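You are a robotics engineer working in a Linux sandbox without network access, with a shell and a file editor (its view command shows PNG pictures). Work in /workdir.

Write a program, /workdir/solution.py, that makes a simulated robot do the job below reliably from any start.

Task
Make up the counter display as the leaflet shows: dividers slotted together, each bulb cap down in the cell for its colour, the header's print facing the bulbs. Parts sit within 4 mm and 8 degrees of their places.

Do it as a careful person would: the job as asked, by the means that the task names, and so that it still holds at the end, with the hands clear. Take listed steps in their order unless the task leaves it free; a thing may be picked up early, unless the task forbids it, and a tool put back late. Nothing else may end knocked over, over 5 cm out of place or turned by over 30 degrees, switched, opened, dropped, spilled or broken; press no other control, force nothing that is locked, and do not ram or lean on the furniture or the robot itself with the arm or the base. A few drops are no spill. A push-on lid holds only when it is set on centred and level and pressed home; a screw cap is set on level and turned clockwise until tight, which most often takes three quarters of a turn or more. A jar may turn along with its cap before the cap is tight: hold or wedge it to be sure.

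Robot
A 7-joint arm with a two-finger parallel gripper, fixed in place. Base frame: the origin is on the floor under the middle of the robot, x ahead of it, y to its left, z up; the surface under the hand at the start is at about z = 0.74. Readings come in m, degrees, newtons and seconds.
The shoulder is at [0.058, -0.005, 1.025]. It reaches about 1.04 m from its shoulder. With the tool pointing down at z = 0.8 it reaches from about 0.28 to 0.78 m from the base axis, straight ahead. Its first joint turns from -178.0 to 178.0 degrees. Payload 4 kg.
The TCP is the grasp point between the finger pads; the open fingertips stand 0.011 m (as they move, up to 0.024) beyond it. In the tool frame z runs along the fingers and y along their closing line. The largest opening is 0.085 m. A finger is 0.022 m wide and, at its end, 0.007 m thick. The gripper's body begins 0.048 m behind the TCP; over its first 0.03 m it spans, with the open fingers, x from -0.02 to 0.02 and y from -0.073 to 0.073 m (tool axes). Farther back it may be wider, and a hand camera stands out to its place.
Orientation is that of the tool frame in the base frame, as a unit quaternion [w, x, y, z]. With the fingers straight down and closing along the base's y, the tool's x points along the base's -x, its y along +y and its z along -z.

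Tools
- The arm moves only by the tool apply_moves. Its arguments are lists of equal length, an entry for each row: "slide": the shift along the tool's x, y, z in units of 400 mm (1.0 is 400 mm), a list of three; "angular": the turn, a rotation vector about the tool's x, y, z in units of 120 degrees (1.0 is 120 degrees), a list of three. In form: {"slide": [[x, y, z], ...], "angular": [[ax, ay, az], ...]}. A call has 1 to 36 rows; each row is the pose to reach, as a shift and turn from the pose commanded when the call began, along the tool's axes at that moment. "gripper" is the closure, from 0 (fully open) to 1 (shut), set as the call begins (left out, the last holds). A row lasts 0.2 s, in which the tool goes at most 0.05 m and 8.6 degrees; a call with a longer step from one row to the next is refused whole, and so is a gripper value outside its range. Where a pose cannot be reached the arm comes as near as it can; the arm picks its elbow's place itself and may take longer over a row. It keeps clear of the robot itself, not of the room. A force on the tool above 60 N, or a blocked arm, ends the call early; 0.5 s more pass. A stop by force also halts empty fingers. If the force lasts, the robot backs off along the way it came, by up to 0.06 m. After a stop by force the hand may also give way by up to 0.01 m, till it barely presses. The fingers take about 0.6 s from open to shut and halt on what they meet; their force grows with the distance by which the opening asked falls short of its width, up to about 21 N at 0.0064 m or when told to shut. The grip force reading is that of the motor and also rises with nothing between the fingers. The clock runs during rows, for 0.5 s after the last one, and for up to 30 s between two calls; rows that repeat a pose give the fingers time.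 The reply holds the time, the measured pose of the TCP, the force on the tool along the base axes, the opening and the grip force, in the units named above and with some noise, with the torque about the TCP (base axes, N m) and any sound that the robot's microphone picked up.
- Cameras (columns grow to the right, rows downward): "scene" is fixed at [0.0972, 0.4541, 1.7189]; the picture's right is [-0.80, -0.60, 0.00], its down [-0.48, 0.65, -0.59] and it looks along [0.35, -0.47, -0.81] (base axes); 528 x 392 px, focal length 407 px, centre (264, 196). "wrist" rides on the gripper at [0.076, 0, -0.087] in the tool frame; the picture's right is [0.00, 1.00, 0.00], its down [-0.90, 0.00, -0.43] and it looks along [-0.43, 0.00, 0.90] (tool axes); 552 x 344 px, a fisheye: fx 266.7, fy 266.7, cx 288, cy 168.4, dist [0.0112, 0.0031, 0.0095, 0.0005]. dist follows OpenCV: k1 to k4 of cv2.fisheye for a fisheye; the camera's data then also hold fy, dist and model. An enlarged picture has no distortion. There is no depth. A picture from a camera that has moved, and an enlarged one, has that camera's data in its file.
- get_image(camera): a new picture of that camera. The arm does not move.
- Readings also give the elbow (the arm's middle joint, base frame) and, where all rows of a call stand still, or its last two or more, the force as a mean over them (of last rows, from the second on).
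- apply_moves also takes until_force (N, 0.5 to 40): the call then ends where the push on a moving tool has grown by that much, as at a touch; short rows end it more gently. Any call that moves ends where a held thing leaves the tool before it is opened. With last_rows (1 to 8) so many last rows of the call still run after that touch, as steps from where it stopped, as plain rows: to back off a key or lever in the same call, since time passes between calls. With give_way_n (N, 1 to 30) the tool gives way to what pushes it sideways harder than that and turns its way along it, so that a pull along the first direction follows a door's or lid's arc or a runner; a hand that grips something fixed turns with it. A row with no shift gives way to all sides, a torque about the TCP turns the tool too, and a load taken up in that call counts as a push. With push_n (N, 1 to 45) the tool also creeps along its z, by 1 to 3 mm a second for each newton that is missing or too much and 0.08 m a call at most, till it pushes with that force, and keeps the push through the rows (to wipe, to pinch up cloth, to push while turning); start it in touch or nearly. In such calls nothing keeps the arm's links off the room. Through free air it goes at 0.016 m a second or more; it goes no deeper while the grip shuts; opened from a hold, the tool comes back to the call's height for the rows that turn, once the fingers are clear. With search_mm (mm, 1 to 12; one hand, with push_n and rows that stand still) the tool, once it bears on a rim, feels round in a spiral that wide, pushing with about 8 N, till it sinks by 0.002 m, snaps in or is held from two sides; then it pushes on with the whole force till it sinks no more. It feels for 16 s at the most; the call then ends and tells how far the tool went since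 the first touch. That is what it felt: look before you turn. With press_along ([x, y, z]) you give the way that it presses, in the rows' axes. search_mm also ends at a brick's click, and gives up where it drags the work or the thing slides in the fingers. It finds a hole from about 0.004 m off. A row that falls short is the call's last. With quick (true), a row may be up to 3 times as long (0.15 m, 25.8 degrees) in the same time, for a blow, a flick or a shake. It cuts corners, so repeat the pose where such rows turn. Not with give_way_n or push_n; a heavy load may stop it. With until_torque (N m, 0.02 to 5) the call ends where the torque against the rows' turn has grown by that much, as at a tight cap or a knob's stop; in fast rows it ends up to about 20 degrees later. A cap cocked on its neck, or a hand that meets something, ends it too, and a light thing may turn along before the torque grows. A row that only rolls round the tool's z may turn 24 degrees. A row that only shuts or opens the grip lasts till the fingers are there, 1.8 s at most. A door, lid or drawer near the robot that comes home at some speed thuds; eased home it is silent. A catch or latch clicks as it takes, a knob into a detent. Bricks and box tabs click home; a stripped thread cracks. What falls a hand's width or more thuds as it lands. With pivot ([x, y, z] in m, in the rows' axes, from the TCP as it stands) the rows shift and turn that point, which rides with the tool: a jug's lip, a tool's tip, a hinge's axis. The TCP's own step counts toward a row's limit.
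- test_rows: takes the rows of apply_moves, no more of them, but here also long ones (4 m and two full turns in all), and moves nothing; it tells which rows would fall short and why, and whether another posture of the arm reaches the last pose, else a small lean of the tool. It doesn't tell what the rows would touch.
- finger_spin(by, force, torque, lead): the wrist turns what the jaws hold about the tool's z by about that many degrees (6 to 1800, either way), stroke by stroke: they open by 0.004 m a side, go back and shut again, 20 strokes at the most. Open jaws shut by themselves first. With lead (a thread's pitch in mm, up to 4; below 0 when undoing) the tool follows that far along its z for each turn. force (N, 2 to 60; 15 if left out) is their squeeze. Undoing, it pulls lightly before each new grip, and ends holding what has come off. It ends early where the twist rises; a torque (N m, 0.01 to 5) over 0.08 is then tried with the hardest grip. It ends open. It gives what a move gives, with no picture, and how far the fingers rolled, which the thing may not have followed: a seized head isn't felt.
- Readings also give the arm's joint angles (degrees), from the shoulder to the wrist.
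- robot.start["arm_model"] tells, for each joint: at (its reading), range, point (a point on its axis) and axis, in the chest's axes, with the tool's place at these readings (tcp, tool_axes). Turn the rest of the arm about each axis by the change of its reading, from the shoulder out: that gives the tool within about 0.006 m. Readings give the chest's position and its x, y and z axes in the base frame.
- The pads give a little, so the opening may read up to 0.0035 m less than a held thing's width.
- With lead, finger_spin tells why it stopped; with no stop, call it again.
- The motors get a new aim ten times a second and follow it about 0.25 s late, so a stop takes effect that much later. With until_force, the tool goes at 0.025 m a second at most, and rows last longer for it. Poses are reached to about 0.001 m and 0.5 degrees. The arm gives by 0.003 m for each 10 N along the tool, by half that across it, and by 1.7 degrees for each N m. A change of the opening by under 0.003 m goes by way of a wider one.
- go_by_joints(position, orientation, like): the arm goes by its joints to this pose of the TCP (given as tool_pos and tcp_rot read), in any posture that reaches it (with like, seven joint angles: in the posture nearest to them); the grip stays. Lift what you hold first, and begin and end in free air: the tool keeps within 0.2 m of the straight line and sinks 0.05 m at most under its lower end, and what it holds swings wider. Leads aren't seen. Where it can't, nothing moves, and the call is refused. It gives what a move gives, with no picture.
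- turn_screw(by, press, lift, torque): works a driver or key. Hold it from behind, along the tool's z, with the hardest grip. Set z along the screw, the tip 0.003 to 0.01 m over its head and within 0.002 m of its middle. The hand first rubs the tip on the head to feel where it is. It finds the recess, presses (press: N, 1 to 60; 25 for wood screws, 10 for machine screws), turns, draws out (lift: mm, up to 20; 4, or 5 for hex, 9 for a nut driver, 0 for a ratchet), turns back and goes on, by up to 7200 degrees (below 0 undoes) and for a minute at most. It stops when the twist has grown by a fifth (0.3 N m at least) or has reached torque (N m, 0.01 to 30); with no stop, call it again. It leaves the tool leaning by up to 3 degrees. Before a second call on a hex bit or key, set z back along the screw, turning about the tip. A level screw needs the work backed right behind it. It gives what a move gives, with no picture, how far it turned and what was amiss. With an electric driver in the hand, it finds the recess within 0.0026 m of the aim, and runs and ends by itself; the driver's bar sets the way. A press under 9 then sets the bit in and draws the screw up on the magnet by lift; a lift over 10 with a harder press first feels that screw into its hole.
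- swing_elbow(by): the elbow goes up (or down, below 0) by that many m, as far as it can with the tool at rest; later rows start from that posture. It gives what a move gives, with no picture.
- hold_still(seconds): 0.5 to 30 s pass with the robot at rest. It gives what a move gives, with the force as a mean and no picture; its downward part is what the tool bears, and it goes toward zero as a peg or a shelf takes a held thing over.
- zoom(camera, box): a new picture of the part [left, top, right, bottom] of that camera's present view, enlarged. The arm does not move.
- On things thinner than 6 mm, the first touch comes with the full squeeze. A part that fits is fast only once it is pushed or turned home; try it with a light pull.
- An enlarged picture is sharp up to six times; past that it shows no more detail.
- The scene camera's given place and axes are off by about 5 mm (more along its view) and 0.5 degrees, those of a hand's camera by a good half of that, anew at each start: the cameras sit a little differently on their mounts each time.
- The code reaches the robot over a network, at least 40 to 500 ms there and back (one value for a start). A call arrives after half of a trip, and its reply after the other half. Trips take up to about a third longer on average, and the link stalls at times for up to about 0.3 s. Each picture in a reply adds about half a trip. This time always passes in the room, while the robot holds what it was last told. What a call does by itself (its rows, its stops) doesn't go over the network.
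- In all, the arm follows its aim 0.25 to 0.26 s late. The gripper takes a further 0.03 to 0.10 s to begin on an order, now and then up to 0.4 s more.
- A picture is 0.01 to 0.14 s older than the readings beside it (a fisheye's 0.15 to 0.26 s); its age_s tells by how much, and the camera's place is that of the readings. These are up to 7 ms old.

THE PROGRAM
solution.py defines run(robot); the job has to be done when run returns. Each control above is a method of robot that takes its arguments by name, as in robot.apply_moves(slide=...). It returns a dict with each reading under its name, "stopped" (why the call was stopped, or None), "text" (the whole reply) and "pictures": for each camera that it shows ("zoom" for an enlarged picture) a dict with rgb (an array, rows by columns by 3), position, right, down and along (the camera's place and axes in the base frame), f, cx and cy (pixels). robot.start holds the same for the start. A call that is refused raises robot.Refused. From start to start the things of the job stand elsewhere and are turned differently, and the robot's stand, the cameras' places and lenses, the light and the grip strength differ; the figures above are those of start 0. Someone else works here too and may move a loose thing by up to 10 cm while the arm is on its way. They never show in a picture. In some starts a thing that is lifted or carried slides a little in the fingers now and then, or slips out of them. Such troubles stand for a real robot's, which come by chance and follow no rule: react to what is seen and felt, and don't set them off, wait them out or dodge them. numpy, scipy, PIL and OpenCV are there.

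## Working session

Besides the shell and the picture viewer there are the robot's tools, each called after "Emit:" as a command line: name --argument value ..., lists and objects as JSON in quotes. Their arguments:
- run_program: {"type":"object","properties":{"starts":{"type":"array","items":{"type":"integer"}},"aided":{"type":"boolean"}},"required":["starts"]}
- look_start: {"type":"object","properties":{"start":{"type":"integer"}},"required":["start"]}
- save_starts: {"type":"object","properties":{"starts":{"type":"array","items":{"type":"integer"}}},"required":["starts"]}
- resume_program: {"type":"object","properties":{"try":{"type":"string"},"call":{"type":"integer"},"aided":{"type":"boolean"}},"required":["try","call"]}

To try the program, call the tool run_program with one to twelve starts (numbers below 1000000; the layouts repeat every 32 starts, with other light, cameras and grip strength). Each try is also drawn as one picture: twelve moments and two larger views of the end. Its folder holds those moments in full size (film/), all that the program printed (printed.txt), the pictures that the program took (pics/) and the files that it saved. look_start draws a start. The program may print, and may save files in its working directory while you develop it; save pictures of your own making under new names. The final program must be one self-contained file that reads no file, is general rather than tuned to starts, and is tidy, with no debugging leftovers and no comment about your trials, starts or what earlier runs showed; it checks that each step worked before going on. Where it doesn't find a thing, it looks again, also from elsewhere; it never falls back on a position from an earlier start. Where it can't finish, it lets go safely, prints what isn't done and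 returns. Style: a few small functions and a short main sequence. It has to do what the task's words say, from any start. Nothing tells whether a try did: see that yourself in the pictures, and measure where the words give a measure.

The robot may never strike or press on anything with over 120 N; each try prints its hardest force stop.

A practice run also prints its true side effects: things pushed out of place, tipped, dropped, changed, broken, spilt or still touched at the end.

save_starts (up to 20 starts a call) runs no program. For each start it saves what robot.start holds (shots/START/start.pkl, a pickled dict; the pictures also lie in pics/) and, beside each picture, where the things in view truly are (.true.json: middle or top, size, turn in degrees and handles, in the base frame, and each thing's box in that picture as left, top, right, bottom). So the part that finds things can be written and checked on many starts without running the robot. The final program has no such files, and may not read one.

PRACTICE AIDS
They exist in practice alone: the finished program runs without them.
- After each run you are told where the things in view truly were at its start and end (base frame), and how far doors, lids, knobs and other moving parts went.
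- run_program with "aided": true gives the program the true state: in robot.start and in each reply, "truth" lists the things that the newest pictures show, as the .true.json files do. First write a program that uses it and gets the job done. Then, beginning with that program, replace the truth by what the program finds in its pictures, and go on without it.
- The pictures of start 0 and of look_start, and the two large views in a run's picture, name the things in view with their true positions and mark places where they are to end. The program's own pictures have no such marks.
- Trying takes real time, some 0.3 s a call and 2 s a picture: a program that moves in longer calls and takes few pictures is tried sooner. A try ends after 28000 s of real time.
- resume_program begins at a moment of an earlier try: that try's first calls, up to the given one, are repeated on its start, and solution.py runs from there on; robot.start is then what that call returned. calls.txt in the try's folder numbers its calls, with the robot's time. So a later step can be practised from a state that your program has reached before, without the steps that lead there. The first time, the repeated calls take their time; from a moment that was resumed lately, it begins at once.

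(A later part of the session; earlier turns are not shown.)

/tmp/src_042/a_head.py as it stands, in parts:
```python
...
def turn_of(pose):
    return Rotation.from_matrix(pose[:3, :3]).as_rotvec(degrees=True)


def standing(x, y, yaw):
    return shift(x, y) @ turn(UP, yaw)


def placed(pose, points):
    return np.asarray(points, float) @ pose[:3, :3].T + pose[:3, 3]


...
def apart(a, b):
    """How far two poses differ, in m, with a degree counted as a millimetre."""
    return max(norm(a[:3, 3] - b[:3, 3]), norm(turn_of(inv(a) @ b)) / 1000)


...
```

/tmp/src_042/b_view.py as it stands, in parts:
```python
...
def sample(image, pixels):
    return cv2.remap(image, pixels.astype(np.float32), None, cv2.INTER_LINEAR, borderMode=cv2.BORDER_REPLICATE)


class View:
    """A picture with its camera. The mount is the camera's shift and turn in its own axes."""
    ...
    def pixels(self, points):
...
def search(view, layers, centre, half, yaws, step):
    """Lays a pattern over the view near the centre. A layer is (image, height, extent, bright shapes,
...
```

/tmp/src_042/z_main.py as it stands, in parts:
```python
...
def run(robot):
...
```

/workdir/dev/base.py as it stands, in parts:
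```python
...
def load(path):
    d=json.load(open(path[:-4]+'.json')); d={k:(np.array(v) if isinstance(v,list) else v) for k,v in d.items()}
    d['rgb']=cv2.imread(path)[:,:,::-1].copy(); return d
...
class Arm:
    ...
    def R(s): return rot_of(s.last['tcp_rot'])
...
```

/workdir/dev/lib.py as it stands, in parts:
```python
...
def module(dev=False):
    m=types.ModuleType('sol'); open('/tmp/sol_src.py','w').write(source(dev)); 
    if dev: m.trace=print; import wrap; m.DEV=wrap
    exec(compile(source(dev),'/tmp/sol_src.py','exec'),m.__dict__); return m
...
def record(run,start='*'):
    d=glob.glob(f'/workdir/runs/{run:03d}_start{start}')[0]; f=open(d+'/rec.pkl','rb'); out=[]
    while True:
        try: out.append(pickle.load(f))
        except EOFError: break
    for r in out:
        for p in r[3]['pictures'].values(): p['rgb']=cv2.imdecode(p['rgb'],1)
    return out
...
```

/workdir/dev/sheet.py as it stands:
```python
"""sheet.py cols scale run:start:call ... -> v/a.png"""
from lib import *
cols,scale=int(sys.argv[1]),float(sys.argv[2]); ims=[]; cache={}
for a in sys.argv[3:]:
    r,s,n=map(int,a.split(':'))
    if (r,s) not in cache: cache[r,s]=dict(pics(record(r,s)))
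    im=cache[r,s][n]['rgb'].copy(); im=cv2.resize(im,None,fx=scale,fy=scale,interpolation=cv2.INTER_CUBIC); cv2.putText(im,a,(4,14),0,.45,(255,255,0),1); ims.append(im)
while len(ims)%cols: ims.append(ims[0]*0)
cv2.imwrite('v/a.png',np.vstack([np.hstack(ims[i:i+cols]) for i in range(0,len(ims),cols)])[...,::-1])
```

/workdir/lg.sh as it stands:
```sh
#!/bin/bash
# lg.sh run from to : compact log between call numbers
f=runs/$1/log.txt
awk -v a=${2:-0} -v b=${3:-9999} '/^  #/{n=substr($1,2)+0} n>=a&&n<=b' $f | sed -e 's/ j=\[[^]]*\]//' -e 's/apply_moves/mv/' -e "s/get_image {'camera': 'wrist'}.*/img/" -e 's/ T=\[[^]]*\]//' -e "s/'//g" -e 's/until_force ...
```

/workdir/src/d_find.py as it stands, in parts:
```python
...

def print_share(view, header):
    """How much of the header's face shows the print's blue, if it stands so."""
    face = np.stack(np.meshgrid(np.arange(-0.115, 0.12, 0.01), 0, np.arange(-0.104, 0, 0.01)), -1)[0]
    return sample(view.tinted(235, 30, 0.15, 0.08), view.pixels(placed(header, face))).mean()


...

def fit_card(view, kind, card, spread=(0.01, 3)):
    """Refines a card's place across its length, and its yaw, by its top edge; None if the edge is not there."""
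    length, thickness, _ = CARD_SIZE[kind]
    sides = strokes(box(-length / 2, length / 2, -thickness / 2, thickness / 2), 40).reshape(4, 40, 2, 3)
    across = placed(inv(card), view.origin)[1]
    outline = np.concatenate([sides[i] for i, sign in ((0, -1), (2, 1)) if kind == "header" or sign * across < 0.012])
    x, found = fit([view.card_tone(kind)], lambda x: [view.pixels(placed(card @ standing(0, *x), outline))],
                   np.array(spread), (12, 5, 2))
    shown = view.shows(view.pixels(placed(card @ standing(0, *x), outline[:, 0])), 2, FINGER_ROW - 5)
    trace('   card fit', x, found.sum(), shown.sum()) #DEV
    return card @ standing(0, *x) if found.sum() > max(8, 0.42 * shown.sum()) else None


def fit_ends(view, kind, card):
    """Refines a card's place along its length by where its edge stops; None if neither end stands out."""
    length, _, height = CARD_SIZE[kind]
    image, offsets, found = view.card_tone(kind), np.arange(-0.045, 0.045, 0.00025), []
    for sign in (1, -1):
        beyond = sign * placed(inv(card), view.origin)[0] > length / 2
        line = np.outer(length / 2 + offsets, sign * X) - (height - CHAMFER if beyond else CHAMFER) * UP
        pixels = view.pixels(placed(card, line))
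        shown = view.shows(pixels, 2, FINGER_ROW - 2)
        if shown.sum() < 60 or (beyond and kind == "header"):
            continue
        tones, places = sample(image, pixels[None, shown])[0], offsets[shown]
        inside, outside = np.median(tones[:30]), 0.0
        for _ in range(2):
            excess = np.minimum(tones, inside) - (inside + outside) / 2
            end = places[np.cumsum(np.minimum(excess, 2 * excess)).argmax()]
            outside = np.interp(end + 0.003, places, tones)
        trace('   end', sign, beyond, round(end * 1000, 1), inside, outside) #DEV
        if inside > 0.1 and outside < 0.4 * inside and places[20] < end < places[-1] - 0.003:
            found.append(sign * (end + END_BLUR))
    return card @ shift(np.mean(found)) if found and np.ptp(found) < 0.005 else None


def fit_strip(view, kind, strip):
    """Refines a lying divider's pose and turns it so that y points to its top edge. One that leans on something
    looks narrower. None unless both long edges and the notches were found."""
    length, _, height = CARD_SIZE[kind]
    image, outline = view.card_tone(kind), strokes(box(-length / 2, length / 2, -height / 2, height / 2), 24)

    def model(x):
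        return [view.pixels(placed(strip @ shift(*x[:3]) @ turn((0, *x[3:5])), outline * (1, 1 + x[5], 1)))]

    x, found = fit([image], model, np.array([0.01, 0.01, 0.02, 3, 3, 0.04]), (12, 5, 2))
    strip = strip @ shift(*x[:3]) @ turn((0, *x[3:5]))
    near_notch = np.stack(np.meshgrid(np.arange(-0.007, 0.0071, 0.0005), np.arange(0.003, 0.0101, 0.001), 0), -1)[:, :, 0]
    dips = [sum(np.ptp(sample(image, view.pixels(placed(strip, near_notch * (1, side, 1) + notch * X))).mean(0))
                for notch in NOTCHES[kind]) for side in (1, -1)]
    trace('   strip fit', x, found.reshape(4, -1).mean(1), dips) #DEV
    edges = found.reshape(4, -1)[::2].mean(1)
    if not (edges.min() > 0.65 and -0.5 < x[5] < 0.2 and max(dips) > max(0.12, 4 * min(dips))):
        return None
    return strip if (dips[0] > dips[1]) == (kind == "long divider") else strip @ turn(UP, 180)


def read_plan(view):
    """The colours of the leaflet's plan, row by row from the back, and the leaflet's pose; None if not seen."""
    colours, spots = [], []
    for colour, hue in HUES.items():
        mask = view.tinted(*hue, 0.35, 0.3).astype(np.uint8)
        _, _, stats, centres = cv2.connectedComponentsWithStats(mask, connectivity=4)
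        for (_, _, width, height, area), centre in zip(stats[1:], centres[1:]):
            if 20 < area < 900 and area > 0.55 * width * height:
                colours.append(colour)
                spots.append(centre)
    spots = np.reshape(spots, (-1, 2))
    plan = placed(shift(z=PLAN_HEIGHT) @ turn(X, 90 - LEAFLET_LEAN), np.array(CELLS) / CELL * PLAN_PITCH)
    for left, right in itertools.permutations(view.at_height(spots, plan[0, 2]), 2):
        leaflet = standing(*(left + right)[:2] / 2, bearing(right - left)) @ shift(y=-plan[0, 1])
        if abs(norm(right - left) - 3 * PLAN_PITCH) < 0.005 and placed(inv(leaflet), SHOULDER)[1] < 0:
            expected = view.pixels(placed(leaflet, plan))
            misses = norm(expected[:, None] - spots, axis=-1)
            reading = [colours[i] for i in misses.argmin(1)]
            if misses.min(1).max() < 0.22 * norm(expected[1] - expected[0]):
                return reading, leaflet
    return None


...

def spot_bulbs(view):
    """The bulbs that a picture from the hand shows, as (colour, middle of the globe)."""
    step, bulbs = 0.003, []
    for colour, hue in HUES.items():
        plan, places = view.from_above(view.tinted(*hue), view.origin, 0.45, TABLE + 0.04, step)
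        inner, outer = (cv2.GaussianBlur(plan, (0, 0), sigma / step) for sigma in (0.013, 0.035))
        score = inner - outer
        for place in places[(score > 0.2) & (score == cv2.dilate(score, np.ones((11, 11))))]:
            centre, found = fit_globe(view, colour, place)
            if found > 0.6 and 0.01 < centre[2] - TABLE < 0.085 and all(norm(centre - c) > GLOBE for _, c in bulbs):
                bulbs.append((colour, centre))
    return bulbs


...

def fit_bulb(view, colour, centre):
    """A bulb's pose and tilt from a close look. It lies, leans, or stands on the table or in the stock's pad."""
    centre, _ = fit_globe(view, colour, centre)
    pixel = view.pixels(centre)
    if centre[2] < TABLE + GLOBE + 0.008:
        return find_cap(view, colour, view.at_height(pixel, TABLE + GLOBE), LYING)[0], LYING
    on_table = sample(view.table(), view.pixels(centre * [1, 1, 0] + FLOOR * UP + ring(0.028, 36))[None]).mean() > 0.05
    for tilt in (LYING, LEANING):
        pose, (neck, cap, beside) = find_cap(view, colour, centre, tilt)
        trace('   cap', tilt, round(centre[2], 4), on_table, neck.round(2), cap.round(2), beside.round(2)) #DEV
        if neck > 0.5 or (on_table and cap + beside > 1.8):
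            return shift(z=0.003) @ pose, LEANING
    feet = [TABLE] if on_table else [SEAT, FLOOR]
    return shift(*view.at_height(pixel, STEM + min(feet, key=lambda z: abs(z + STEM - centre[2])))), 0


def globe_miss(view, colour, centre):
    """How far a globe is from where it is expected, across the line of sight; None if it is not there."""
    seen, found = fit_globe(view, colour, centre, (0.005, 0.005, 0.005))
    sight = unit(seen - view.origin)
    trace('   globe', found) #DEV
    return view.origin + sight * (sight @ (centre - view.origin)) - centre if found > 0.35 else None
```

View /workdir/v/a.png

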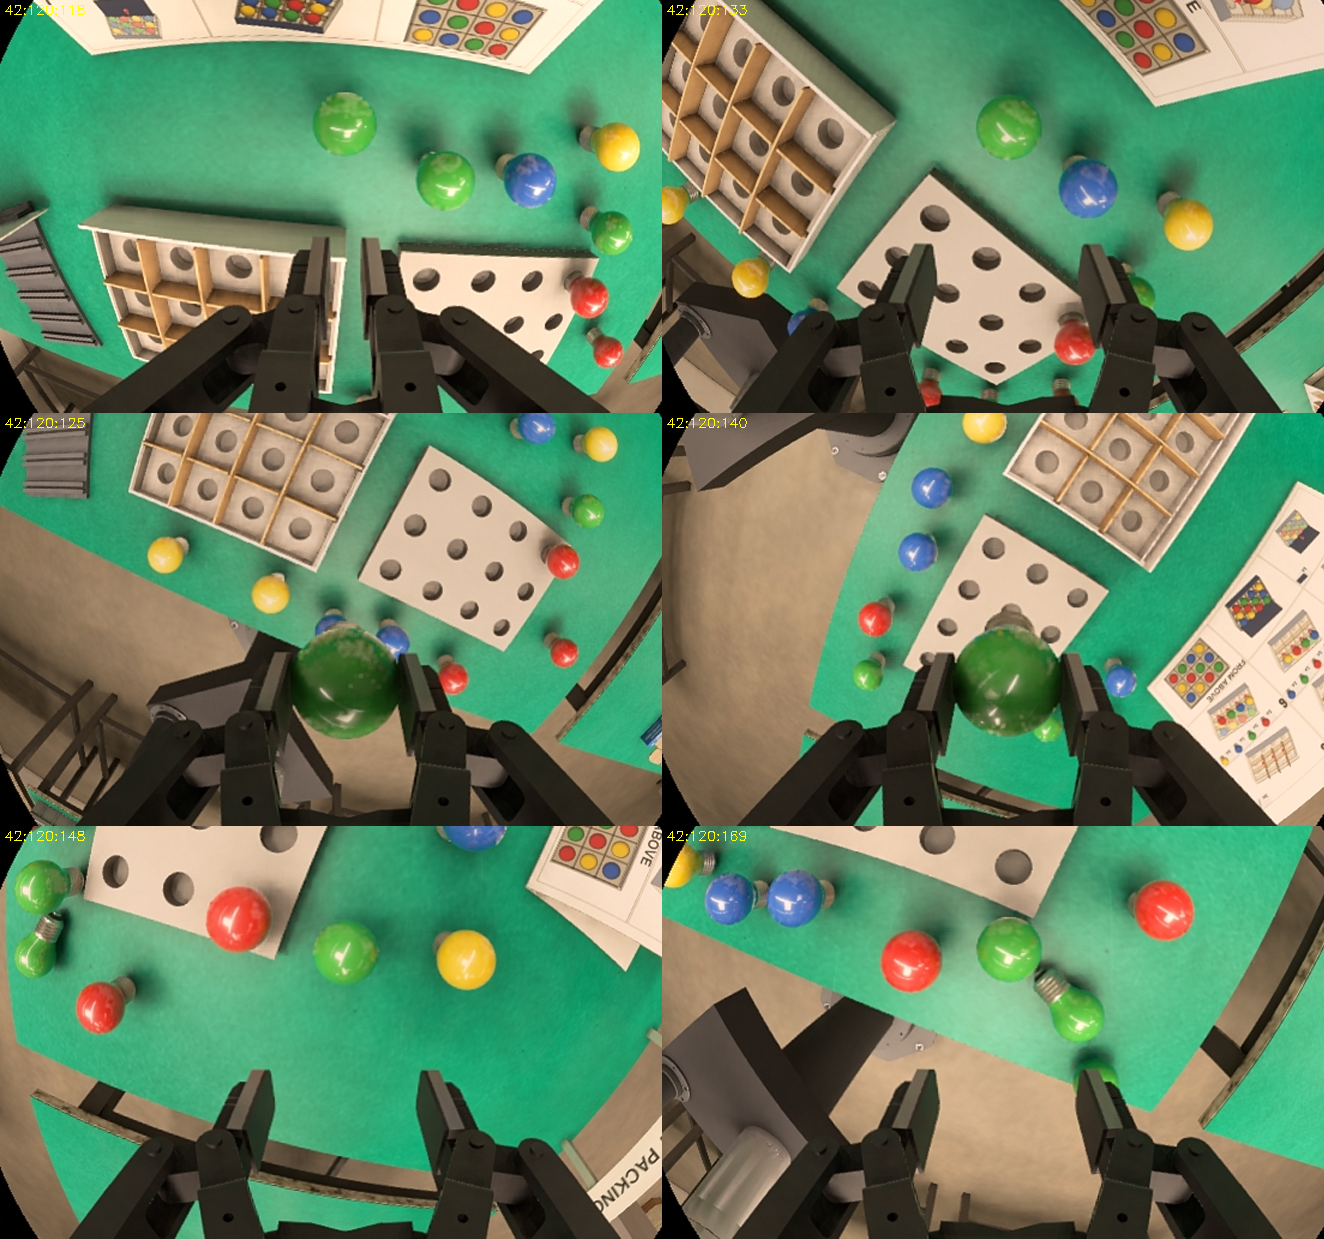

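```bash
cd /workdir && cat dev/lib.py dev/wrap.py; ls runs | wc -l; ls dev; ls runs/*/rec.pkl | wc -l; du -sh runs
```

```text
import sys,glob,json,types,time,pickle,re,os
sys.path.insert(0,'/workdir/dev')
import numpy as np, cv2
from base import load
from reach import truth
def source(dev=False):
    t=''.join(open(f).read() for f in sorted(glob.glob('/workdir/src/[a-z]_*.py')))
    if not dev: return ''.join(l for l in t.splitlines(True) if '#DEV' not in l)
    return t
def module(dev=False):
    m=types.ModuleType('sol'); open('/tmp/sol_src.py','w').write(source(dev)); 
    if dev: m.trace=print; import wrap; m.DEV=wrap
    exec(compile(source(dev),'/tmp/sol_src.py','exec'),m.__dict__); return m
def shots(): return sorted(int(x.split('/')[-1]) for x in glob.glob('/workdir/shots/*'))
def record(run,start='*'):
    d=glob.glob(f'/workdir/runs/{run:03d}_start{start}')[0]; f=open(d+'/rec.pkl','rb'); out=[]
    while True:
        try: out.append(pickle.load(f))
        except EOFError: break
    for r in out:
        for p in r[3]['pictures'].values(): p['rgb']=cv2.imdecode(p['rgb'],1)
    return out
def pics(rec,cam='wrist'): return [(r[0],r[3]['pictures'][cam]) for r in rec[1:] if cam in r[3]['pictures']]
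import cv2,pickle,sys,time,numpy as np
np.set_printoptions(precision=4,suppress=True,linewidth=200)
LOG=None; REC=None
def trace(*a):
    global LOG
    if LOG is None: LOG=open('log.txt','w')
    print(*a,file=LOG,flush=True)
def truth(name=''):
    return [t for t in (REC.truth if REC else []) if name in t['name']]
class Rec:
    def __init__(s,robot):
        global REC; REC=s
        s._r=robot; s.start=robot.start; s.Refused=robot.Refused; s.n=0; s.f=open('rec.pkl','wb'); s._save('start',{},robot.start); s.truth=robot.start.get('truth',[]); s.t0=time.time()
    def _save(s,name,kw,r):
        q={k:v for k,v in r.items() if k!='pictures'}; q['pictures']={c:{k:(v if k!='rgb' else cv2.imencode('.png',v)[1]) for k,v in p.items()} for c,p in r.get('pictures',{}).items()}
        pickle.dump((s.n,name,kw,q),s.f); s.f.flush()
    def __getattr__(s,name):
        f=getattr(s._r,name)
        def call(**kw):
            r=f(**kw); s.n+=1; s._save(name,kw,r)
            if r.get('truth'): s.truth=r['truth']
            extra=[x for x in r['text'].split('\n') if x.split(':')[0] not in ('clock','tool_pos','tcp_rot','force','torque','gripper_width','grip_force','joint angles','elbow','chest position','chest axes','mean force','truth') and 'joints allow' not in x and x.strip()]
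            o={k:(round(v,3) if isinstance(v,float) else v) for k,v in kw.items() if k not in('slide','angular')}
            if 'slide' in kw: o['rows']=len(kw['slide'])
            trace(f"  #{s.n} {name} {o} t={r.get('clock')} p={r.get('tool_pos')} F={r.get('force')} T={r.get('torque')} w={r.get('gripper_width')} g={r.get('grip_force')} j={[round(x) for x in r.get('joint angles',[])]}",r.get('stopped') or '',' | '.join(extra)[:300])
            return r
        return call
def near(name,p):
    T=truth(name)
    return min(T,key=lambda t:np.linalg.norm(np.array(t['centre'])-p)) if T else None
def card(c,kind):
    if c is None: return
    h=0.075 if kind=='header' else 0.013; m=c[:3,3]-c[:3,2]*h; t=near(kind,m)
    if t: trace('   TRUE card err mm',np.round((np.array(t['centre'])-m)@c[:3,:3]*1000,1),'yaw',round((t['yaw']-np.degrees(np.arctan2(c[1,0],c[0,0]))+90)%180-90,1),'tilt',t['tilt'])
def bulb(b,miss):
    m=b[:3,3]-b[:3,2]*0.014; t=near('bulb',m); tilt=round(np.degrees(np.arccos(min(1,b[2,2]))))
    if tilt: trace('NOTE lying bulb at',b[:3,3].round(3),'cap toward',round(np.degrees(np.arctan2(-b[1,2],-b[0,2]))))
    trace('   low look miss',None if miss is None else (miss*1000).round(1),'z',b[2,3].round(4))
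    if t and np.linalg.norm(np.array(t['centre'])-m)<0.02: trace('   TRUE bulb err mm',np.round((np.array(t['centre'])-m)*1000,1),'tilt',t['tilt'],'yaw',t['yaw'])
def held(tool,h,seen):
    c=tool@h; t=near('',c[:3,3]-[0,0,0.014] if h[2,3]>-1 else 0)
    for name,dz in (('divider',0.013),('header',0.075),('bulb',0.014)):
        m=c[:3,3]-c[:3,2]*dz; t=near(name,m)
        if t and np.linalg.norm(np.array(t['centre'])-m)<0.02:
            trace('   TRUE held',name,'moved in hand mm (tool axes)',np.round((np.array(t['centre'])-m)@tool[:3,:3]*1000,1),'left after look',None if seen is None else np.round((np.array(t['centre'])-seen[:3,3]+seen[:3,2]*dz)@tool[:3,:3]*1000,1),'tilt',t['tilt'])
def strip(score,c,kind):
    if c is None: trace('   strip none',score); return
    t=near(kind,c[:3,3]); trace('NOTE strip',round(float(score),2),c[:3,3].round(3),'top toward',round(np.degrees(np.arctan2(c[1,1],c[0,1]))),'slope',round(np.degrees(c[2,0]),1))
    if t: trace('   TRUE strip err mm',np.round((np.array(t['centre'])-c[:3,3])@c[:3,:3]*1000,1),t)
116
__pycache__
base.py
cal1.py
col.py
div1.py
ed.py
ev.py
lib.py
mk_bulbs.py
mock.py
reach.py
resume.py
sheet.py
t_a.py
t_b.py
t_card.py
t_find.py
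t_finger.py
t_full.py
t_grope.py
t_leaf.py
t_lying.py
t_pad.py
t_print.py
t_scene.py
t_scene2.py
t_scene3.py
t_spot.py
t_stray.py
t_tilt.py
t_tray.py
wrap.py
x_cards.py
x_drop.py
x_flip.py
x_header.py
x_pinch.py
x_resume.py
x_scan.py
x_start.py
x_survey.py
111
3.9G	runs
```

```bash
cd /workdir/dev && cat > t_cast.py <<'E'
from lib import *
m=module()
from multiprocessing import Pool
def one(d):
    r,s=re.search(r'(\d+)_start(\d+)',d).groups()
    L=open(d+'/log.txt').read()
    t=re.search(r'TRAY \[(.*?)\] (\S+) \[(.*?)\]',L)
    if not t: return None
    xy=np.array(t[1].split(),float); tray=m.standing(*xy,float(t[2])); mount=np.array(t[3].split(),float)
    n0=int(re.findall(r'#(\d+)',L[:t.start()])[-1])
    f=open(d+'/rec.pkl','rb'); P=[]
    while True:
        x=pickle.load(f)
        if x[0]>n0: break
        if x[0] and 'wrist' in x[3]['pictures']:
            p=x[3]['pictures']['wrist']; p['rgb']=cv2.imdecode(p['rgb'],1); P.append(p)
    out=[]
    pts=m.placed(tray,[(x*m.CELL,y*m.CELL,m.FLOOR) for x in(-1,0,1) for y in(-.5,.5)])
    for p in P[-4:]:
        v=m.View(p,mount); out.append(np.median(m.sample(v.rgb,v.pixels(pts)[None])[0],0))
    out=np.array(out); c=np.median(out,0)
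    v=m.View(P[-1],mount); h,sa,va=v.hsv; k=(abs(h-155)<30)&(sa>.15)&(va>.25)
    g=c/c[1]; rgb2=v.rgb/ (g/np.array([1.04,1,.93])).astype(np.float32); h2=cv2.cvtColor(rgb2.astype(np.float32),cv2.COLOR_RGB2HSV)[...,0]
    return int(s),c,g,np.ptp(out/out[:,1:2],axis=0),np.percentile(h[k],[5,50,95]),np.percentile(h2[k],[5,50,95])
ds={}
for d in sorted(glob.glob('/workdir/runs/*/rec.pkl')):
    d=os.path.dirname(d)
    if os.path.exists(d+'/log.txt') and 'TRAY' in open(d+'/log.txt').read(): ds[d.split('start')[1]]=d
with Pool(4) as p: R=[r for r in p.map(one,list(ds.values())) if r]
R.sort(key=lambda r:r[2][0]-r[2][2])
for r in R: print(r[0],r[1].round(2),r[2].round(2),r[3].round(2),r[4].round(),r[5].round())
print(np.median([r[2] for r in R],0))
E
python t_cast.py; nproc
```

```text
6 [1. 1. 1.] [1. 1. 1.] [0.02 0.   0.01] [160. 165. 169.] [148. 160. 165.]
26 [1. 1. 1.] [1. 1. 1.] [0.   0.   0.02] [156. 162. 163.] [145. 157. 159.]
4 [0.94 0.95 0.92] [0.99 1.   0.98] [0.01 0.   0.01] [158. 163. 166.] [151. 159. 164.]
123 [1.   1.   0.98] [1.   1.   0.98] [0.03 0.   0.03] [157. 162. 164.] [148. 158. 160.]
39 [1.   0.99 0.98] [1.   1.   0.99] [0.02 0.   0.03] [147. 157. 161.] [137. 151. 158.]
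98 [0.96 0.95 0.94] [1.   1.   0.98] [0.01 0.   0.02] [159. 163. 166.] [151. 159. 162.]
46 [0.88 0.89 0.86] [0.99 1.   0.96] [0.01 0.   0.01] [155. 161. 165.] [148. 159. 163.]
14 [0.91 0.9  0.89] [1.01 1.   0.99] [0.01 0.   0.01] [155. 160. 164.] [147. 157. 162.]
23 [0.98 0.97 0.95] [1.   1.   0.98] [0.01 0.   0.01] [155. 163. 165.] [146. 159. 163.]
22 [1.   1.   0.97] [1.   1.   0.97] [0.03 0.   0.04] [152. 160. 162.] [146. 157. 160.]
126 [0.9  0.9  0.87] [1.   1.   0.97] [0.   0.   0.01] [156. 162. 165.] [149. 159. 163.]
11 [0.97 0.96 0.93] [1.01 1.   0.97] [0.01 0.   0.01] [156. 160. 165.] [151. 157. 163.]
72 [0.98 0.97 0.94] [1.01 1.   0.97] [0.04 0.   0.03] [153. 159. 163.] [148. 156. 162.]
36 [1.   0.98 0.95] [1.01 1.   0.97] [0.03 0.   0.05] [153. 159. 164.] [147. 157. 162.]
5 [0.91 0.88 0.86] [1.03 1.   0.98] [0.01 0.   0.01] [157. 162. 165.] [151. 158. 162.]
9 [1.   0.99 0.95] [1.01 1.   0.95] [0.06 0.   0.04] [152. 158. 161.] [149. 157. 160.]
3 [0.97 0.95 0.92] [1.02 1.   0.97] [0.01 0.   0.01] [154. 160. 164.] [149. 157. 162.]
38 [1.   0.99 0.94] [1.01 1.   0.95] [0.01 0.   0.01] [151. 159. 164.] [147. 157. 162.]
43 [0.88 0.87 0.84] [1.02 1.   0.96] [0.01 0.   0.02] [153. 159. 164.] [149. 156. 162.]
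34 [0.99 0.98 0.94] [1.01 1.   0.95] [0.02 0.   0.04] [155. 160. 163.] [152. 158. 162.]
47 [1.   0.98 0.94] [1.01 1.   0.96] [0.02 0.   0.04] [155. 160. 164.] [151. 158. 163.]
40 [0.93 0.91 0.87] [1.02 1.   0.95] [0.01 0.   0.01] [156. 161. 166.] [152. 159. 164.]
7 [0.92 0.9  0.86] [1.02 1.   0.96] [0.   0.   0.01] [147. 158. 163.] [141. 155. 161.]
33 [0.87 0.84 0.81] [1.03 1.   0.96] [0.01 0.   0.01] [153. 161. 164.] [148. 158. 162.]
1 [0.82 0.8  0.77] [1.03 1.   0.96] [0.01 0.   0.01] [152. 161. 165.] [147. 159. 163.]
41 [0.99 0.96 0.92] [1.03 1.   0.96] [0.01 0.   0.01] [156. 161. 163.] [152. 159. 162.]
112 [0.98 0.95 0.91] [1.03 1.   0.96] [0.03 0.   0.01] [154. 161. 163.] [150. 159. 161.]
115 [0.89 0.86 0.83] [1.03 1.   0.96] [0.   0.   0.01] [154. 160. 164.] [150. 159. 163.]
16 [0.92 0.9  0.86] [1.03 1.   0.96] [0.01 0.   0.01] [151. 160. 162.] [147. 158. 161.]
35 [1.   0.98 0.93] [1.02 1.   0.95] [0.04 0.   0.03] [151. 159. 163.] [148. 158. 162.]
48 [0.85 0.83 0.79] [1.03 1.   0.95] [0.01 0.   0.01] [152. 160. 162.] [149. 158. 161.]
20 [0.87 0.85 0.8 ] [1.02 1.   0.95] [0.   0.   0.01] [151. 161. 165.] [148. 159. 164.]
10 [0.91 0.89 0.84] [1.03 1.   0.95] [0.01 0.   0.  ] [151. 160. 162.] [147. 159. 161.]
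110 [0.91 0.88 0.84] [1.04 1.   0.96] [0.01 0.   0.01] [153. 160. 164.] [150. 158. 163.]
27 [0.94 0.91 0.86] [1.04 1.   0.95] [0.01 0.   0.01] [154. 161. 163.] [150. 160. 162.]
114 [0.99 0.96 0.91] [1.03 1.   0.95] [0.04 0.   0.05] [155. 161. 163.] [152. 159. 162.]
25 [0.9  0.87 0.83] [1.04 1.   0.95] [0.01 0.   0.01] [150. 159. 164.] [147. 158. 163.]
17 [0.85 0.82 0.78] [1.03 1.   0.94] [0.01 0.   0.01] [151. 159. 165.] [149. 159. 164.]
15 [0.96 0.93 0.87] [1.03 1.   0.94] [0.01 0.   0.01] [150. 158. 164.] [148. 156. 164.]
13 [0.91 0.88 0.83] [1.03 1.   0.94] [0.01 0.   0.02] [148. 159. 165.] [146. 158. 164.]
65 [0.89 0.86 0.81] [1.03 1.   0.93] [0.01 0.   0.02] [151. 158. 162.] [150. 158. 162.]
76 [0.86 0.82 0.78] [1.04 1.   0.94] [0.01 0.   0.01] [155. 160. 164.] [153. 159. 164.]
105 [0.97 0.93 0.88] [1.04 1.   0.95] [0.02 0.   0.01] [152. 158. 161.] [151. 157. 160.]
31 [0.93 0.9  0.85] [1.04 1.   0.94] [0.01 0.   0.01] [150. 158. 164.] [148. 157. 163.]
21 [1.   0.95 0.91] [1.05 1.   0.96] [0.06 0.   0.02] [152. 161. 164.] [149. 159. 162.]
2 [0.9  0.87 0.82] [1.03 1.   0.94] [0.   0.   0.01] [153. 159. 162.] [152. 158. 162.]
19 [0.94 0.9  0.85] [1.04 1.   0.95] [0.01 0.   0.  ] [152. 159. 164.] [149. 158. 163.]
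18 [0.91 0.89 0.83] [1.03 1.   0.93] [0.01 0.   0.01] [152. 159. 162.] [152. 159. 162.]
122 [0.89 0.87 0.81] [1.03 1.   0.93] [0.01 0.   0.01] [148. 158. 162.] [147. 158. 162.]
29 [0.99 0.95 0.9 ] [1.04 1.   0.94] [0.02 0.   0.01] [152. 159. 161.] [151. 158. 160.]
45 [1.   0.96 0.9 ] [1.04 1.   0.93] [0.01 0.   0.01] [145. 156. 163.] [145. 156. 163.]
49 [0.9  0.85 0.8 ] [1.06 1.   0.95] [0.01 0.   0.01] [151. 159. 165.] [150. 158. 164.]
28 [0.97 0.91 0.86] [1.06 1.   0.94] [0.01 0.   0.01] [149. 158. 164.] [148. 157. 163.]
30 [0.84 0.8  0.75] [1.05 1.   0.94] [0.01 0.   0.01] [153. 160. 164.] [152. 160. 164.]
97 [1.   0.95 0.88] [1.05 1.   0.93] [0.03 0.   0.02] [147. 156. 161.] [148. 157. 161.]
0 [0.91 0.87 0.8 ] [1.05 1.   0.93] [0.01 0.   0.01] [147. 156. 161.] [148. 156. 161.]
32 [0.84 0.79 0.74] [1.06 1.   0.94] [0.01 0.   0.01] [149. 157. 162.] [149. 157. 162.]
37 [0.97 0.91 0.85] [1.06 1.   0.93] [0.02 0.   0.01] [148. 157. 163.] [149. 157. 163.]
8 [0.98 0.93 0.86] [1.06 1.   0.93] [0.04 0.   0.02] [149. 157. 162.] [150. 157. 163.]
12 [0.92 0.86 0.8 ] [1.07 1.   0.93] [0.01 0.   0.01] [151. 158. 163.] [152. 158. 163.]
50 [1.   0.91 0.82] [1.09 1.   0.9 ] [0.1  0.   0.02] [146. 156. 159.] [152. 159. 161.]
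120 [1.   0.91 0.8 ] [1.1  1.   0.89] [0.09 0.   0.02] [140. 153. 160.] [148. 156. 162.]
[1.0274 1.     0.9529]
2
```

```bash
cd /workdir/dev && cat > t_slips.py <<'E'
from lib import *
tot=0
for d in sorted(glob.glob('/workdir/runs/*/log.txt')):
    L=open(d).read(); r,s=map(int,re.search(r'(\d+)_start(\d+)',d).groups())
    if r in (34,35,37,39,40,41): continue
    puts=L.count('short of seat')
    lines=L.split('\n'); out=[]
    slid=0
    for i,l in enumerate(lines):
        m=re.search(r'TRUE held (\w+) moved in hand mm \(tool axes\) \[(.*?)\].*tilt (\d+)',l)
        if m and (np.abs(np.array(m[2].split(),float)).max()>2.6): slid+=1
        if 'left the tool' in l:
            n=re.search(r'#(\d+)',l)[1]; prev=[x for x in lines[:i] if x.startswith('  #')][-1]
            w=float(re.search(r' w=(\S+)',prev)[1]); g=re.search(r' g=(\S+)',prev)[1]
            nput=sum('short of seat' in x for x in lines[:i])
            z=re.search(r'p=\[.*?, .*?, (.*?)\]',l)[1]; row=re.search(r'row (\d+)',l)[1]
            out.append(f"#{n} after{nput} w{w*1000:.0f} g{g} z{z} row{row} {'lift' if 'gripper' in prev else 'carry'}")
    if puts>=5: tot+=1
    if out or slid>1: print(r,s,'puts',puts,'slid',slid,out)
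print(tot)
E
python t_slips.py
```

```text
12 0 puts 10 slid 2 []
14 3 puts 1 slid 2 []
14 5 puts 0 slid 0 ['#21 after0 w2 g18.0 z0.9716 row8 carry']
15 11 puts 17 slid 8 []
15 4 puts 17 slid 2 []
15 6 puts 10 slid 4 []
15 9 puts 18 slid 2 []
19 13 puts 18 slid 2 []
19 16 puts 16 slid 5 []
19 7 puts 14 slid 6 []
20 18 puts 18 slid 2 []
20 20 puts 2 slid 0 ['#53 after2 w2 g21.5 z0.8185 row7 lift']
21 5 puts 7 slid 11 ['#90 after1 w50 g0.2 z0.8087 row1 carry', '#112 after1 w50 g0.1 z0.81 row1 carry']
21 7 puts 5 slid 6 []
22 5 puts 0 slid 6 []
22 7 puts 0 slid 7 []
24 5 puts 0 slid 6 []
24 7 puts 0 slid 6 ['#103 after0 w13 g3.5 z0.801 row4 lift', '#138 after0 w18 g1.2 z0.8043 row1 carry']
25 7 puts 2 slid 4 ['#109 after1 w14 g3.0 z0.8054 row3 lift']
26 16 puts 0 slid 6 ['#127 after0 w0 g35.3 z0.8302 row3 lift', '#158 after0 w0 g8.4 z0.8329 row3 lift', '#187 after0 w0 g11.6 z0.8235 row4 carry']
26 5 puts 1 slid 2 ['#36 after0 w31 g0.1 z0.7736 row1 carry', '#61 after0 w14 g2.4 z0.8046 row4 lift']
26 7 puts 4 slid 8 ['#106 after1 w15 g3.3 z0.8046 row3 lift', '#164 after2 w15 g3.6 z0.8014 row4 lift']
27 23 puts 18 slid 2 []
27 25 puts 18 slid 4 ['#86 after4 w3 g32.2 z0.9691 row8 carry']
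27 27 puts 18 slid 1 ['#22 after0 w3 g31.2 z0.9702 row7 carry']
27 28 puts 18 slid 3 []
27 30 puts 19 slid 2 []
27 31 puts 18 slid 3 []
28 16 puts 3 slid 2 ['#22 after0 w3 g38.5 z0.8173 row7 lift']
31 27 puts 3 slid 2 []
33 32 puts 23 slid 4 []
33 35 puts 18 slid 2 []
33 36 puts 18 slid 1 ['#308 after17 w4 g19.4 z0.9392 row7 lift']
33 38 puts 19 slid 4 ['#69 after2 w2 g29.1 z0.969 row9 carry']
38 48 puts 18 slid 2 []
38 65 puts 4 slid 0 ['#88 after4 w2 g16.1 z0.9705 row7 carry']
38 76 puts 20 slid 4 []
42 110 puts 17 slid 0 ['#287 after17 w6 g31.6 z0.9382 row7 lift', '#297 after17 w3 g27.9 z1.0091 row8 carry']
42 114 puts 18 slid 3 []
42 122 puts 18 slid 2 []
42 126 puts 18 slid 2 ['#53 after2 w3 g35.1 z0.9701 row8 carry']
64
```

```bash
cd /workdir/dev && python - <<'E'
from lib import *
rec=record(42,120)
for n in (30,42,55):
    r=rec[n][3]; print(n,[(t['name'],t['centre'],t['yaw'],t['tilt']) for t in r['truth'] if 'long' in t['name'] or 'tray' in t['name']])
rec=record(42,97)
r=rec[326][3]; print({k:v for k,v in r.items() if k not in('pictures','truth','text')}); print(r['text'][:900])
E
cd ..; ./lg.sh 042_start122 304 319 200 | grep -v "img$"; grep -h "seated ends" runs/0{27,33,38,42}*/log.txt | sed 's/.*\[//;s/\]//' | awk '{a=($1<0?-$1:$1);b=($2<0?-$2:$2);m=(a>b?a:b); h[int(m)]++} END{for(i=0;i<20;i++) if(h[i]) print i,h[i]}'; python dev/sheet.py 2 1.2 42:120:30 42:120:42 42:110:301 42:110:305
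```

```text
30 [('display tray', [0.302, 0.515, 0.769], -45.0, 0), ('long divider', [0.321, 0.535, 0.775], -45.0, 0), ('long divider', [0.066, 0.772, 0.761], -30.0, 0)]
42 [('display tray', [0.302, 0.515, 0.769], -45.0, 0), ('long divider', [0.32, 0.536, 0.784], -45.0, 4), ('long divider', [0.066, 0.772, 0.761], -30.0, 0)]
55 [('display tray', [0.302, 0.515, 0.769], -45.0, 0), ('long divider', [0.321, 0.535, 0.775], -45.0, 0), ('long divider', [0.066, 0.772, 0.761], -30.0, 0)]
{'stopped': None, 'clock': 751.4, 'tool_pos': [0.6475, -0.2668, 0.9388], 'tcp_rot': [-0.05, 0.922, 0.363, 0.126], 'force': [-2.3, -0.1, 4.3], 'torque': [0.28, -0.06, -0.12], 'gripper_width': 0.0028, 'grip_force': 21.4, 'joint angles': [-34.8, 48.3, -7.5, 54.8, -9.7, 72.8, 75.5], 'elbow': [0.3127, -0.1814, 1.3078], "joints allow a turn about the tool's z of": [270.0, -120.0], 'chest position': [-0.0, -0.0001, 1.0247], 'chest axes': [[1.0, 0.0, 0.0001], [0.0, 1.0, 0.0], [-0.0001, 0.0, 1.0]]}
clock: 751.4
tool_pos: [0.6475, -0.2668, 0.9388]
tcp_rot: [-0.05, 0.922, 0.363, 0.126]
force: [-2.3, -0.1, 4.3]
torque: [0.28, -0.06, -0.12]
gripper_width: 0.0028
grip_force: 21.4
joint angles: [-34.8, 48.3, -7.5, 54.8, -9.7, 72.8, 75.5]
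elbow: [0.3127, -0.1814, 1.3078]
joints allow a turn about the tool's z of: [270.0, -120.0]
chest position: [-0.0, -0.0001, 1.0247]
chest axes: [[1.0, 0.0, 0.0001], [0.0, 1.0, 0.0], [-0.0001, 0.0, 1.0]]
  #304 mv {rows: 2} t=671.6 p=[0.3219, 0.3183, 0.9405] F=[0.1, 1.5, 3.7] w=0.0024 g=38.9  
   header at [-7.6  4.  36.2] [0.1 1.5 3.7] [-0.16  0.28 -0.04]
  #305 mv {rows: 3} t=673.1 p=[0.3193, 0.3201, 0.9429] F=[0.3, 1.3, 0.1] w=0.0024 g=39.2  
  #306 mv {rows: 2} t=674.4 p=[0.3192, 0.3203, 0.9411] F=[0.2, 1.0, -0.3] w=0.0024 g=39.0  
   header at [-4.3  4.5 36.8] [ 0.2  1.  -0.3] [-0.24 -0.    0.01]
  #307 mv {rows: 2} t=675.7 p=[0.319, 0.3207, 0.9406] F=[-0.2, 2.2, 4.1] w=0.0024 g=39.0  
   header at [-3.8  4.3 36.3] [-0.2  2.2  4.1] [-0.09  0.12 -0.04]
  #308 mv {rows: 2} t=677.0 p=[0.3187, 0.3213, 0.9399] F=[-0.4, 1.7, 7.1] w=0.0024 g=38.8  
   header at [-3.2  4.1 35.6] [-0.4  1.7  7.1] [-0.14  0.35 -0.07]
  #309 mv {rows: 3} t=678.4 p=[0.3164, 0.3225, 0.9406] F=[1.9, 1.5, 0.2] w=0.0024 g=39.0  
  #310 mv {rows: 2} t=679.8 p=[0.3166, 0.3228, 0.9384] F=[0.4, 1.0, -0.2] w=0.0024 g=39.0  
   header at [-0.7  4.5 34.1] [ 0.4  1.  -0.2] [-0.18 -0.01  0.03]
  #311 mv {rows: 2} t=681.1 p=[0.316, 0.3234, 0.9364] F=[1.2, 0.4, 0.3] w=0.0024 g=39.5  
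   header at [ 0.2  4.5 32.1] [1.2 0.4 0.3] [-0.25  0.01  0.  ]
  #312 mv {rows: 2} t=682.3 p=[0.316, 0.3235, 0.9343] F=[1.0, 1.4, 0.3] w=0.0024 g=39.1  
   header at [ 0.3  4.5 30. ] [1.  1.4 0.3] [-0.23 -0.    0.03]
  #313 mv {rows: 2} t=683.6 p=[0.3165, 0.3238, 0.9324] F=[1.0, 0.6, -0.3] w=0.0024 g=38.6  
   header at [ 0.1  3.9 28.1] [ 1.   0.6 -0.3] [-0.16 -0.01  0.  ]
  #314 mv {rows: 2} t=684.8 p=[0.3168, 0.323, 0.9303] F=[0.8, 1.2, 0.7] w=0.0024 g=39.1  
   header at [-0.7  4.2 26. ] [0.8 1.2 0.7] [-0.18 -0.01 -0.03]
  #315 mv {rows: 2} t=686.0 p=[0.3162, 0.3232, 0.9286] F=[0.8, 0.1, 0.0] w=0.0024 g=39.2  
   header at [-0.1  4.5 24.3] [0.8 0.1 0. ] [-0.16 -0.    0.01]
  #316 mv {rows: 2} t=687.4 p=[0.317, 0.3232, 0.9267] F=[1.0, 1.4, 0.4] w=0.0024 g=39.2  
   header at [-0.7  4.  22.4] [1.  1.4 0.4] [-0.15 -0.01  0.01]
  #317 mv {rows: 2} t=688.6 p=[0.3166, 0.3232, 0.9246] F=[1.6, 2.0, 0.2] w=0.0024 g=39.2  
   header at [-0.4  4.3 20.3] [1.6 2.  0.2] [-0.23 -0.06 -0.01]
  #318 mv {rows: 3} t=690.1 p=[0.3189, 0.3206, 0.9286] F=[-0.4, 2.4, -0.8] w=0.0024 g=38.6  
  #319 mv {rows: 2} t=691.3 p=[0.3191, 0.3203, 0.9271] F=[0.0, 2.7, 0.9] w=0.0024 g=38.8  
   header at [-4.2  4.5 22.8] [0.  2.7 0.9] [-0.2  -0.17  0.02]
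0 110
1 65
2 10
3 4
4 1
5 2
11 1
```

View /workdir/v/a.png

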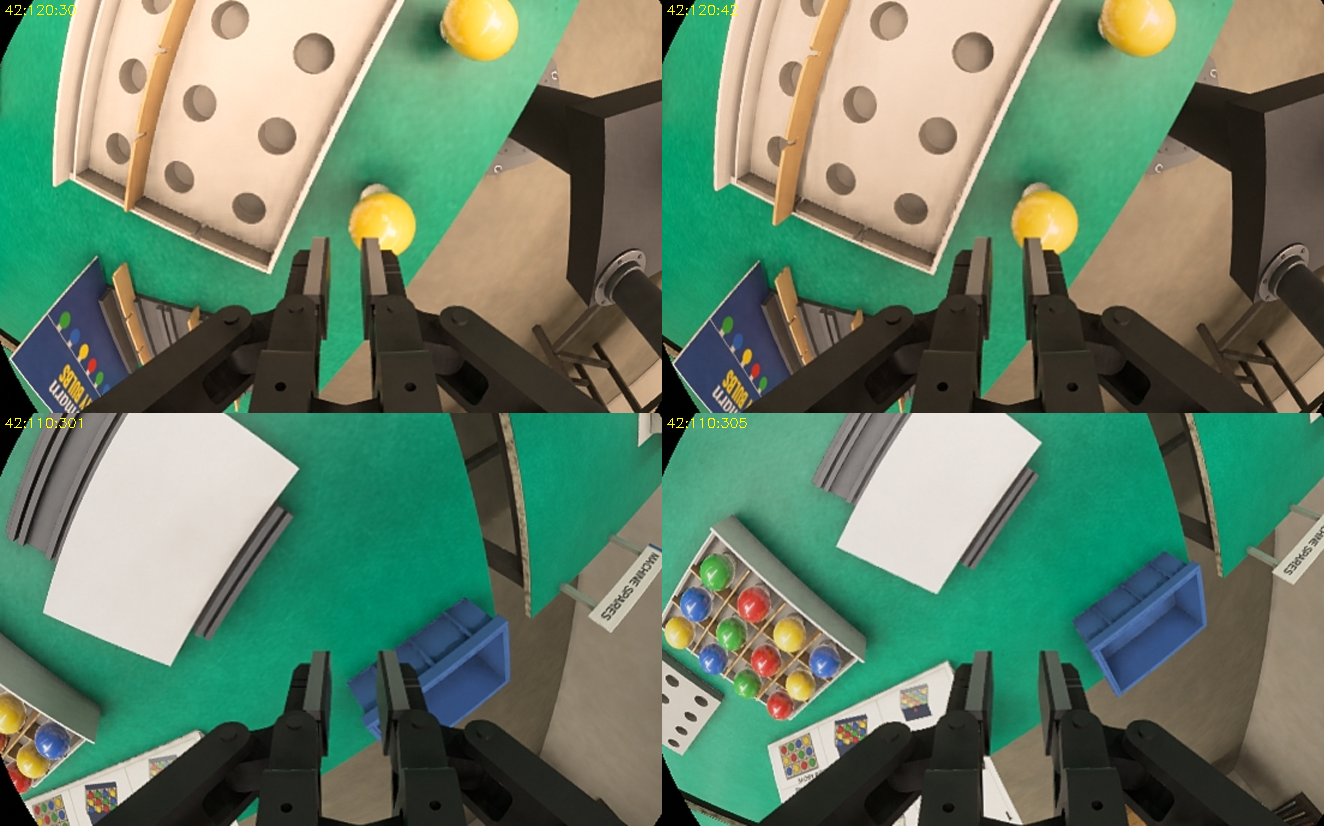

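```bash
cd /workdir/dev && python - <<'E'
import re
t=open('t_cast.py').read()
t=t.replace("    v=m.View(P[-1],mount); h,sa","""    grid=m.placed(tray,[(x,y,m.FLOOR) for x in np.arange(-.12,.121,.004) for y in np.arange(-.09,.091,.004)])
    cs=np.concatenate([m.sample(v.rgb,v.pixels(grid)[None])[0] for v in [m.View(p,mount) for p in P[-4:]]])
    k=(cs.max(1)<0.97); c2=np.median(cs[k]/cs[k][:,1:2],0); k2=k&(cs.max(1)>0.6); c3=np.median(cs[k2]/cs[k2][:,1:2],0)
    if 1: return int(s),c,c/c[1],c2,k.mean(),c3,k2.mean()
    v=m.View(P[-1],mount); h,sa""").replace("print(r[0],r[1].round(2),r[2].round(2),r[3].round(2),r[4].round(),r[5].round())","print(r[0],r[1].max().round(2),r[2][::2].round(3),r[3][::2].round(3),r[4].round(2),r[5][::2].round(3),r[6].round(2))").replace("for r in R: print","for r in R[:8]+R[8:-8:5]+R[-8:]: print").replace("print(np.median([r[2] for r in R],0))","print(np.median([r[3] for r in R],0))")
open('t_cast2.py','w').write(t)
E
python t_cast2.py
```

```text
6 1.0 [1. 1.] [0.993 0.983] 0.5 [0.991 0.985] 0.4
26 1.0 [1. 1.] [1.022 0.942] 0.37 [1.02  0.945] 0.3
4 0.95 [0.991 0.977] [1.004 0.963] 0.91 [1.001 0.966] 0.79
123 1.0 [1.002 0.985] [1.04  0.941] 0.44 [1.038 0.945] 0.36
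39 1.0 [1.005 0.987] [1.056 0.919] 0.4 [1.052 0.924] 0.34
98 0.96 [1.005 0.984] [1.011 0.967] 0.76 [1.009 0.971] 0.65
46 0.89 [0.985 0.963] [0.993 0.949] 1.0 [0.991 0.953] 0.86
14 0.91 [1.009 0.986] [1.02  0.963] 0.99 [1.017 0.968] 0.88
23 0.98 [1.002 0.977] [1.013 0.963] 0.76 [1.011 0.965] 0.65
36 1.0 [1.014 0.967] [1.05  0.922] 0.53 [1.046 0.926] 0.45
43 0.88 [1.018 0.963] [1.032 0.938] 0.94 [1.029 0.944] 0.82
33 0.87 [1.027 0.963] [1.034 0.952] 1.0 [1.032 0.955] 0.85
16 0.92 [1.028 0.955] [1.035 0.939] 0.91 [1.033 0.942] 0.82
110 0.91 [1.036 0.955] [1.046 0.941] 1.0 [1.044 0.945] 0.88
15 0.96 [1.031 0.942] [1.049 0.92 ] 0.81 [1.045 0.923] 0.69
31 0.93 [1.038 0.943] [1.051 0.929] 1.0 [1.049 0.933] 0.89
122 0.89 [1.027 0.927] [1.036 0.916] 0.94 [1.034 0.918] 0.8
30 0.84 [1.049 0.935] [1.054 0.923] 1.0 [1.051 0.926] 0.82
97 1.0 [1.046 0.926] [1.068 0.9  ] 0.59 [1.065 0.904] 0.5
0 0.91 [1.049 0.928] [1.062 0.915] 0.95 [1.059 0.918] 0.81
32 0.84 [1.058 0.936] [1.065 0.93 ] 1.0 [1.061 0.933] 0.81
37 0.97 [1.063 0.934] [1.079 0.921] 0.77 [1.077 0.923] 0.66
8 0.98 [1.055 0.926] [1.098 0.901] 0.69 [1.093 0.905] 0.6
12 0.92 [1.068 0.932] [1.079 0.922] 0.98 [1.076 0.926] 0.87
50 1.0 [1.093 0.895] [1.115 0.869] 0.64 [1.112 0.874] 0.53
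120 1.0 [1.102 0.888] [1.159 0.855] 0.52 [1.154 0.859] 0.44
[1.0434 1.     0.9314]
```

```bash
cd /workdir/dev && cat > t_wb.py <<'E'
from lib import *
import copy,io,contextlib
from multiprocessing import Pool
def one(s):
    rec=record(42,s); m=types.ModuleType('o')
    src=''.join(open(f).read() for f in sorted(glob.glob('/tmp/src_042/[a-z]_*.py'))); src=''.join(l for l in src.splitlines(True) if '#DEV' not in l)
    exec(src,m.__dict__)
    class R:
        Refused=ZeroDivisionError; start=rec[0][3]; n=0
        def __getattr__(s,name):
            def f(**k):
                R.n+=1
                if R.n>=len(rec) or rec[R.n][1]!=name: raise KeyboardInterrupt
                return rec[R.n][3]
            return f
    G=[None]; out=[]
    def bal(v):
        w=copy.copy(v); w.rgb=v.rgb*G[0]; w.hsv=cv2.split(cv2.cvtColor(w.rgb,cv2.COLOR_RGB2HSV)); return w
    ft=m.fit_tray
    def fit_tray(views,*a,**k):
        r=ft(views,*a,**k)
        if len(views)==4 and r[0] is not None:
            floor=m.placed(r[0],np.stack(np.meshgrid(np.arange(-.12,.121,.004),np.arange(-.09,.091,.004),m.FLOOR),-1)[:,:,0])
            c=np.concatenate([m.sample(v.rgb,v.pixels(floor)).reshape(-1,3) for v in views]); c=c[c.max(1)<.97]
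            G[0]=np.float32((1.04,1,.93)/np.median(c/c[:,1:2],0))
        elif G[0] is not None:
            q=ft([bal(v) for v in views],*a,**k); out.append(('tray',R.n,r[0],q[0]))
        return r
    m.fit_tray=fit_tray
    def patch(name):
        f=getattr(m,name)
        def g(v,*a,**k):
            r=f(v,*a,**k)
            if G[0] is not None: out.append((name,R.n,r,f(bal(v),*a,**k)))
            return r
        setattr(m,name,g)
    for n in('fit_card','fit_ends','fit_bulb','spot_bulbs','globe_miss','print_share','read_plan','fit_strip'): patch(n)
    try:
        with contextlib.redirect_stdout(io.StringIO()): m.run(R())
    except KeyboardInterrupt: pass
    txt=f'== {s} gains {G[0].round(2)} calls {R.n}/{len(rec)}\n'
    for name,n,a,b in out:
        if (a is None)!=(b is None): txt+=f' {name} #{n} old {a is not None} new {b is not None};'
        elif a is None: continue
        elif name in('tray','fit_card','fit_ends','fit_strip'):
            if m.apart(a,b)>0.0006: txt+=f' {name} #{n} {((np.linalg.inv(a)@b)[:3,3]*1000).round(1)} {m.turn_of(np.linalg.inv(a)@b)[2]:.1f};'
        elif name=='fit_bulb':
            if a[1]!=b[1] or m.apart(a[0],b[0])>0.0006: txt+=f' bulb #{n} {a[1]} {b[1]} {m.apart(a[0],b[0])*1000:.1f};'
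        elif name=='spot_bulbs':
            if len(a)!=len(b): txt+=f' spot #{n} {len(a)} {len(b)};'
        elif name=='globe_miss':
            if np.linalg.norm(a-b)>0.0005: txt+=f' miss #{n} {(a*1000).round(1)} {(b*1000).round(1)};'
        elif name=='print_share':
            if abs(a-b)>.1: txt+=f' print #{n} {a:.2f} {b:.2f};'
    return txt
with Pool(2) as p:
    for t in p.imap(one,[120,97,123,98,126,112]): print(t)
E
time python t_wb.py
```

```text
== 120 gains [0.9  1.   1.09] calls 201/202
 fit_ends #23 old False new True; fit_ends #36 old False new True; fit_card #42 [ 0.1 -1.4  0. ] -0.8; fit_ends #65 old False new True; fit_ends #95 old False new True; bulb #118 50 0 117.7; spot #131 5 6; bulb #133 50 0 179.2; spot #167 5 6; spot #169 5 6; spot #171 3 4; bulb #173 76 76 98.0; bulb #184 76 76 2.0;
== 97 gains [0.97 1.   1.03] calls 417/418
 spot #10 2 3; miss #143 [-2.1  0.5  1.1] [-2.5 -0.3  1.3]; bulb #224 76 76 20.0; spot #288 4 6;
== 123 gains [1.   1.   0.99] calls 303/304

== 98 gains [1.03 1.   0.96] calls 326/327
 miss #113 [-0.9 -1.8  1. ] [-0.3 -1.   0.6];
== 126 gains [1.03 1.   0.98] calls 130/392

== 112 gains [1.   1.   0.99] calls 343/344
 spot #246 6 7;
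real	3m53.024s
user	6m59.576s
sys	0m2.147s
```

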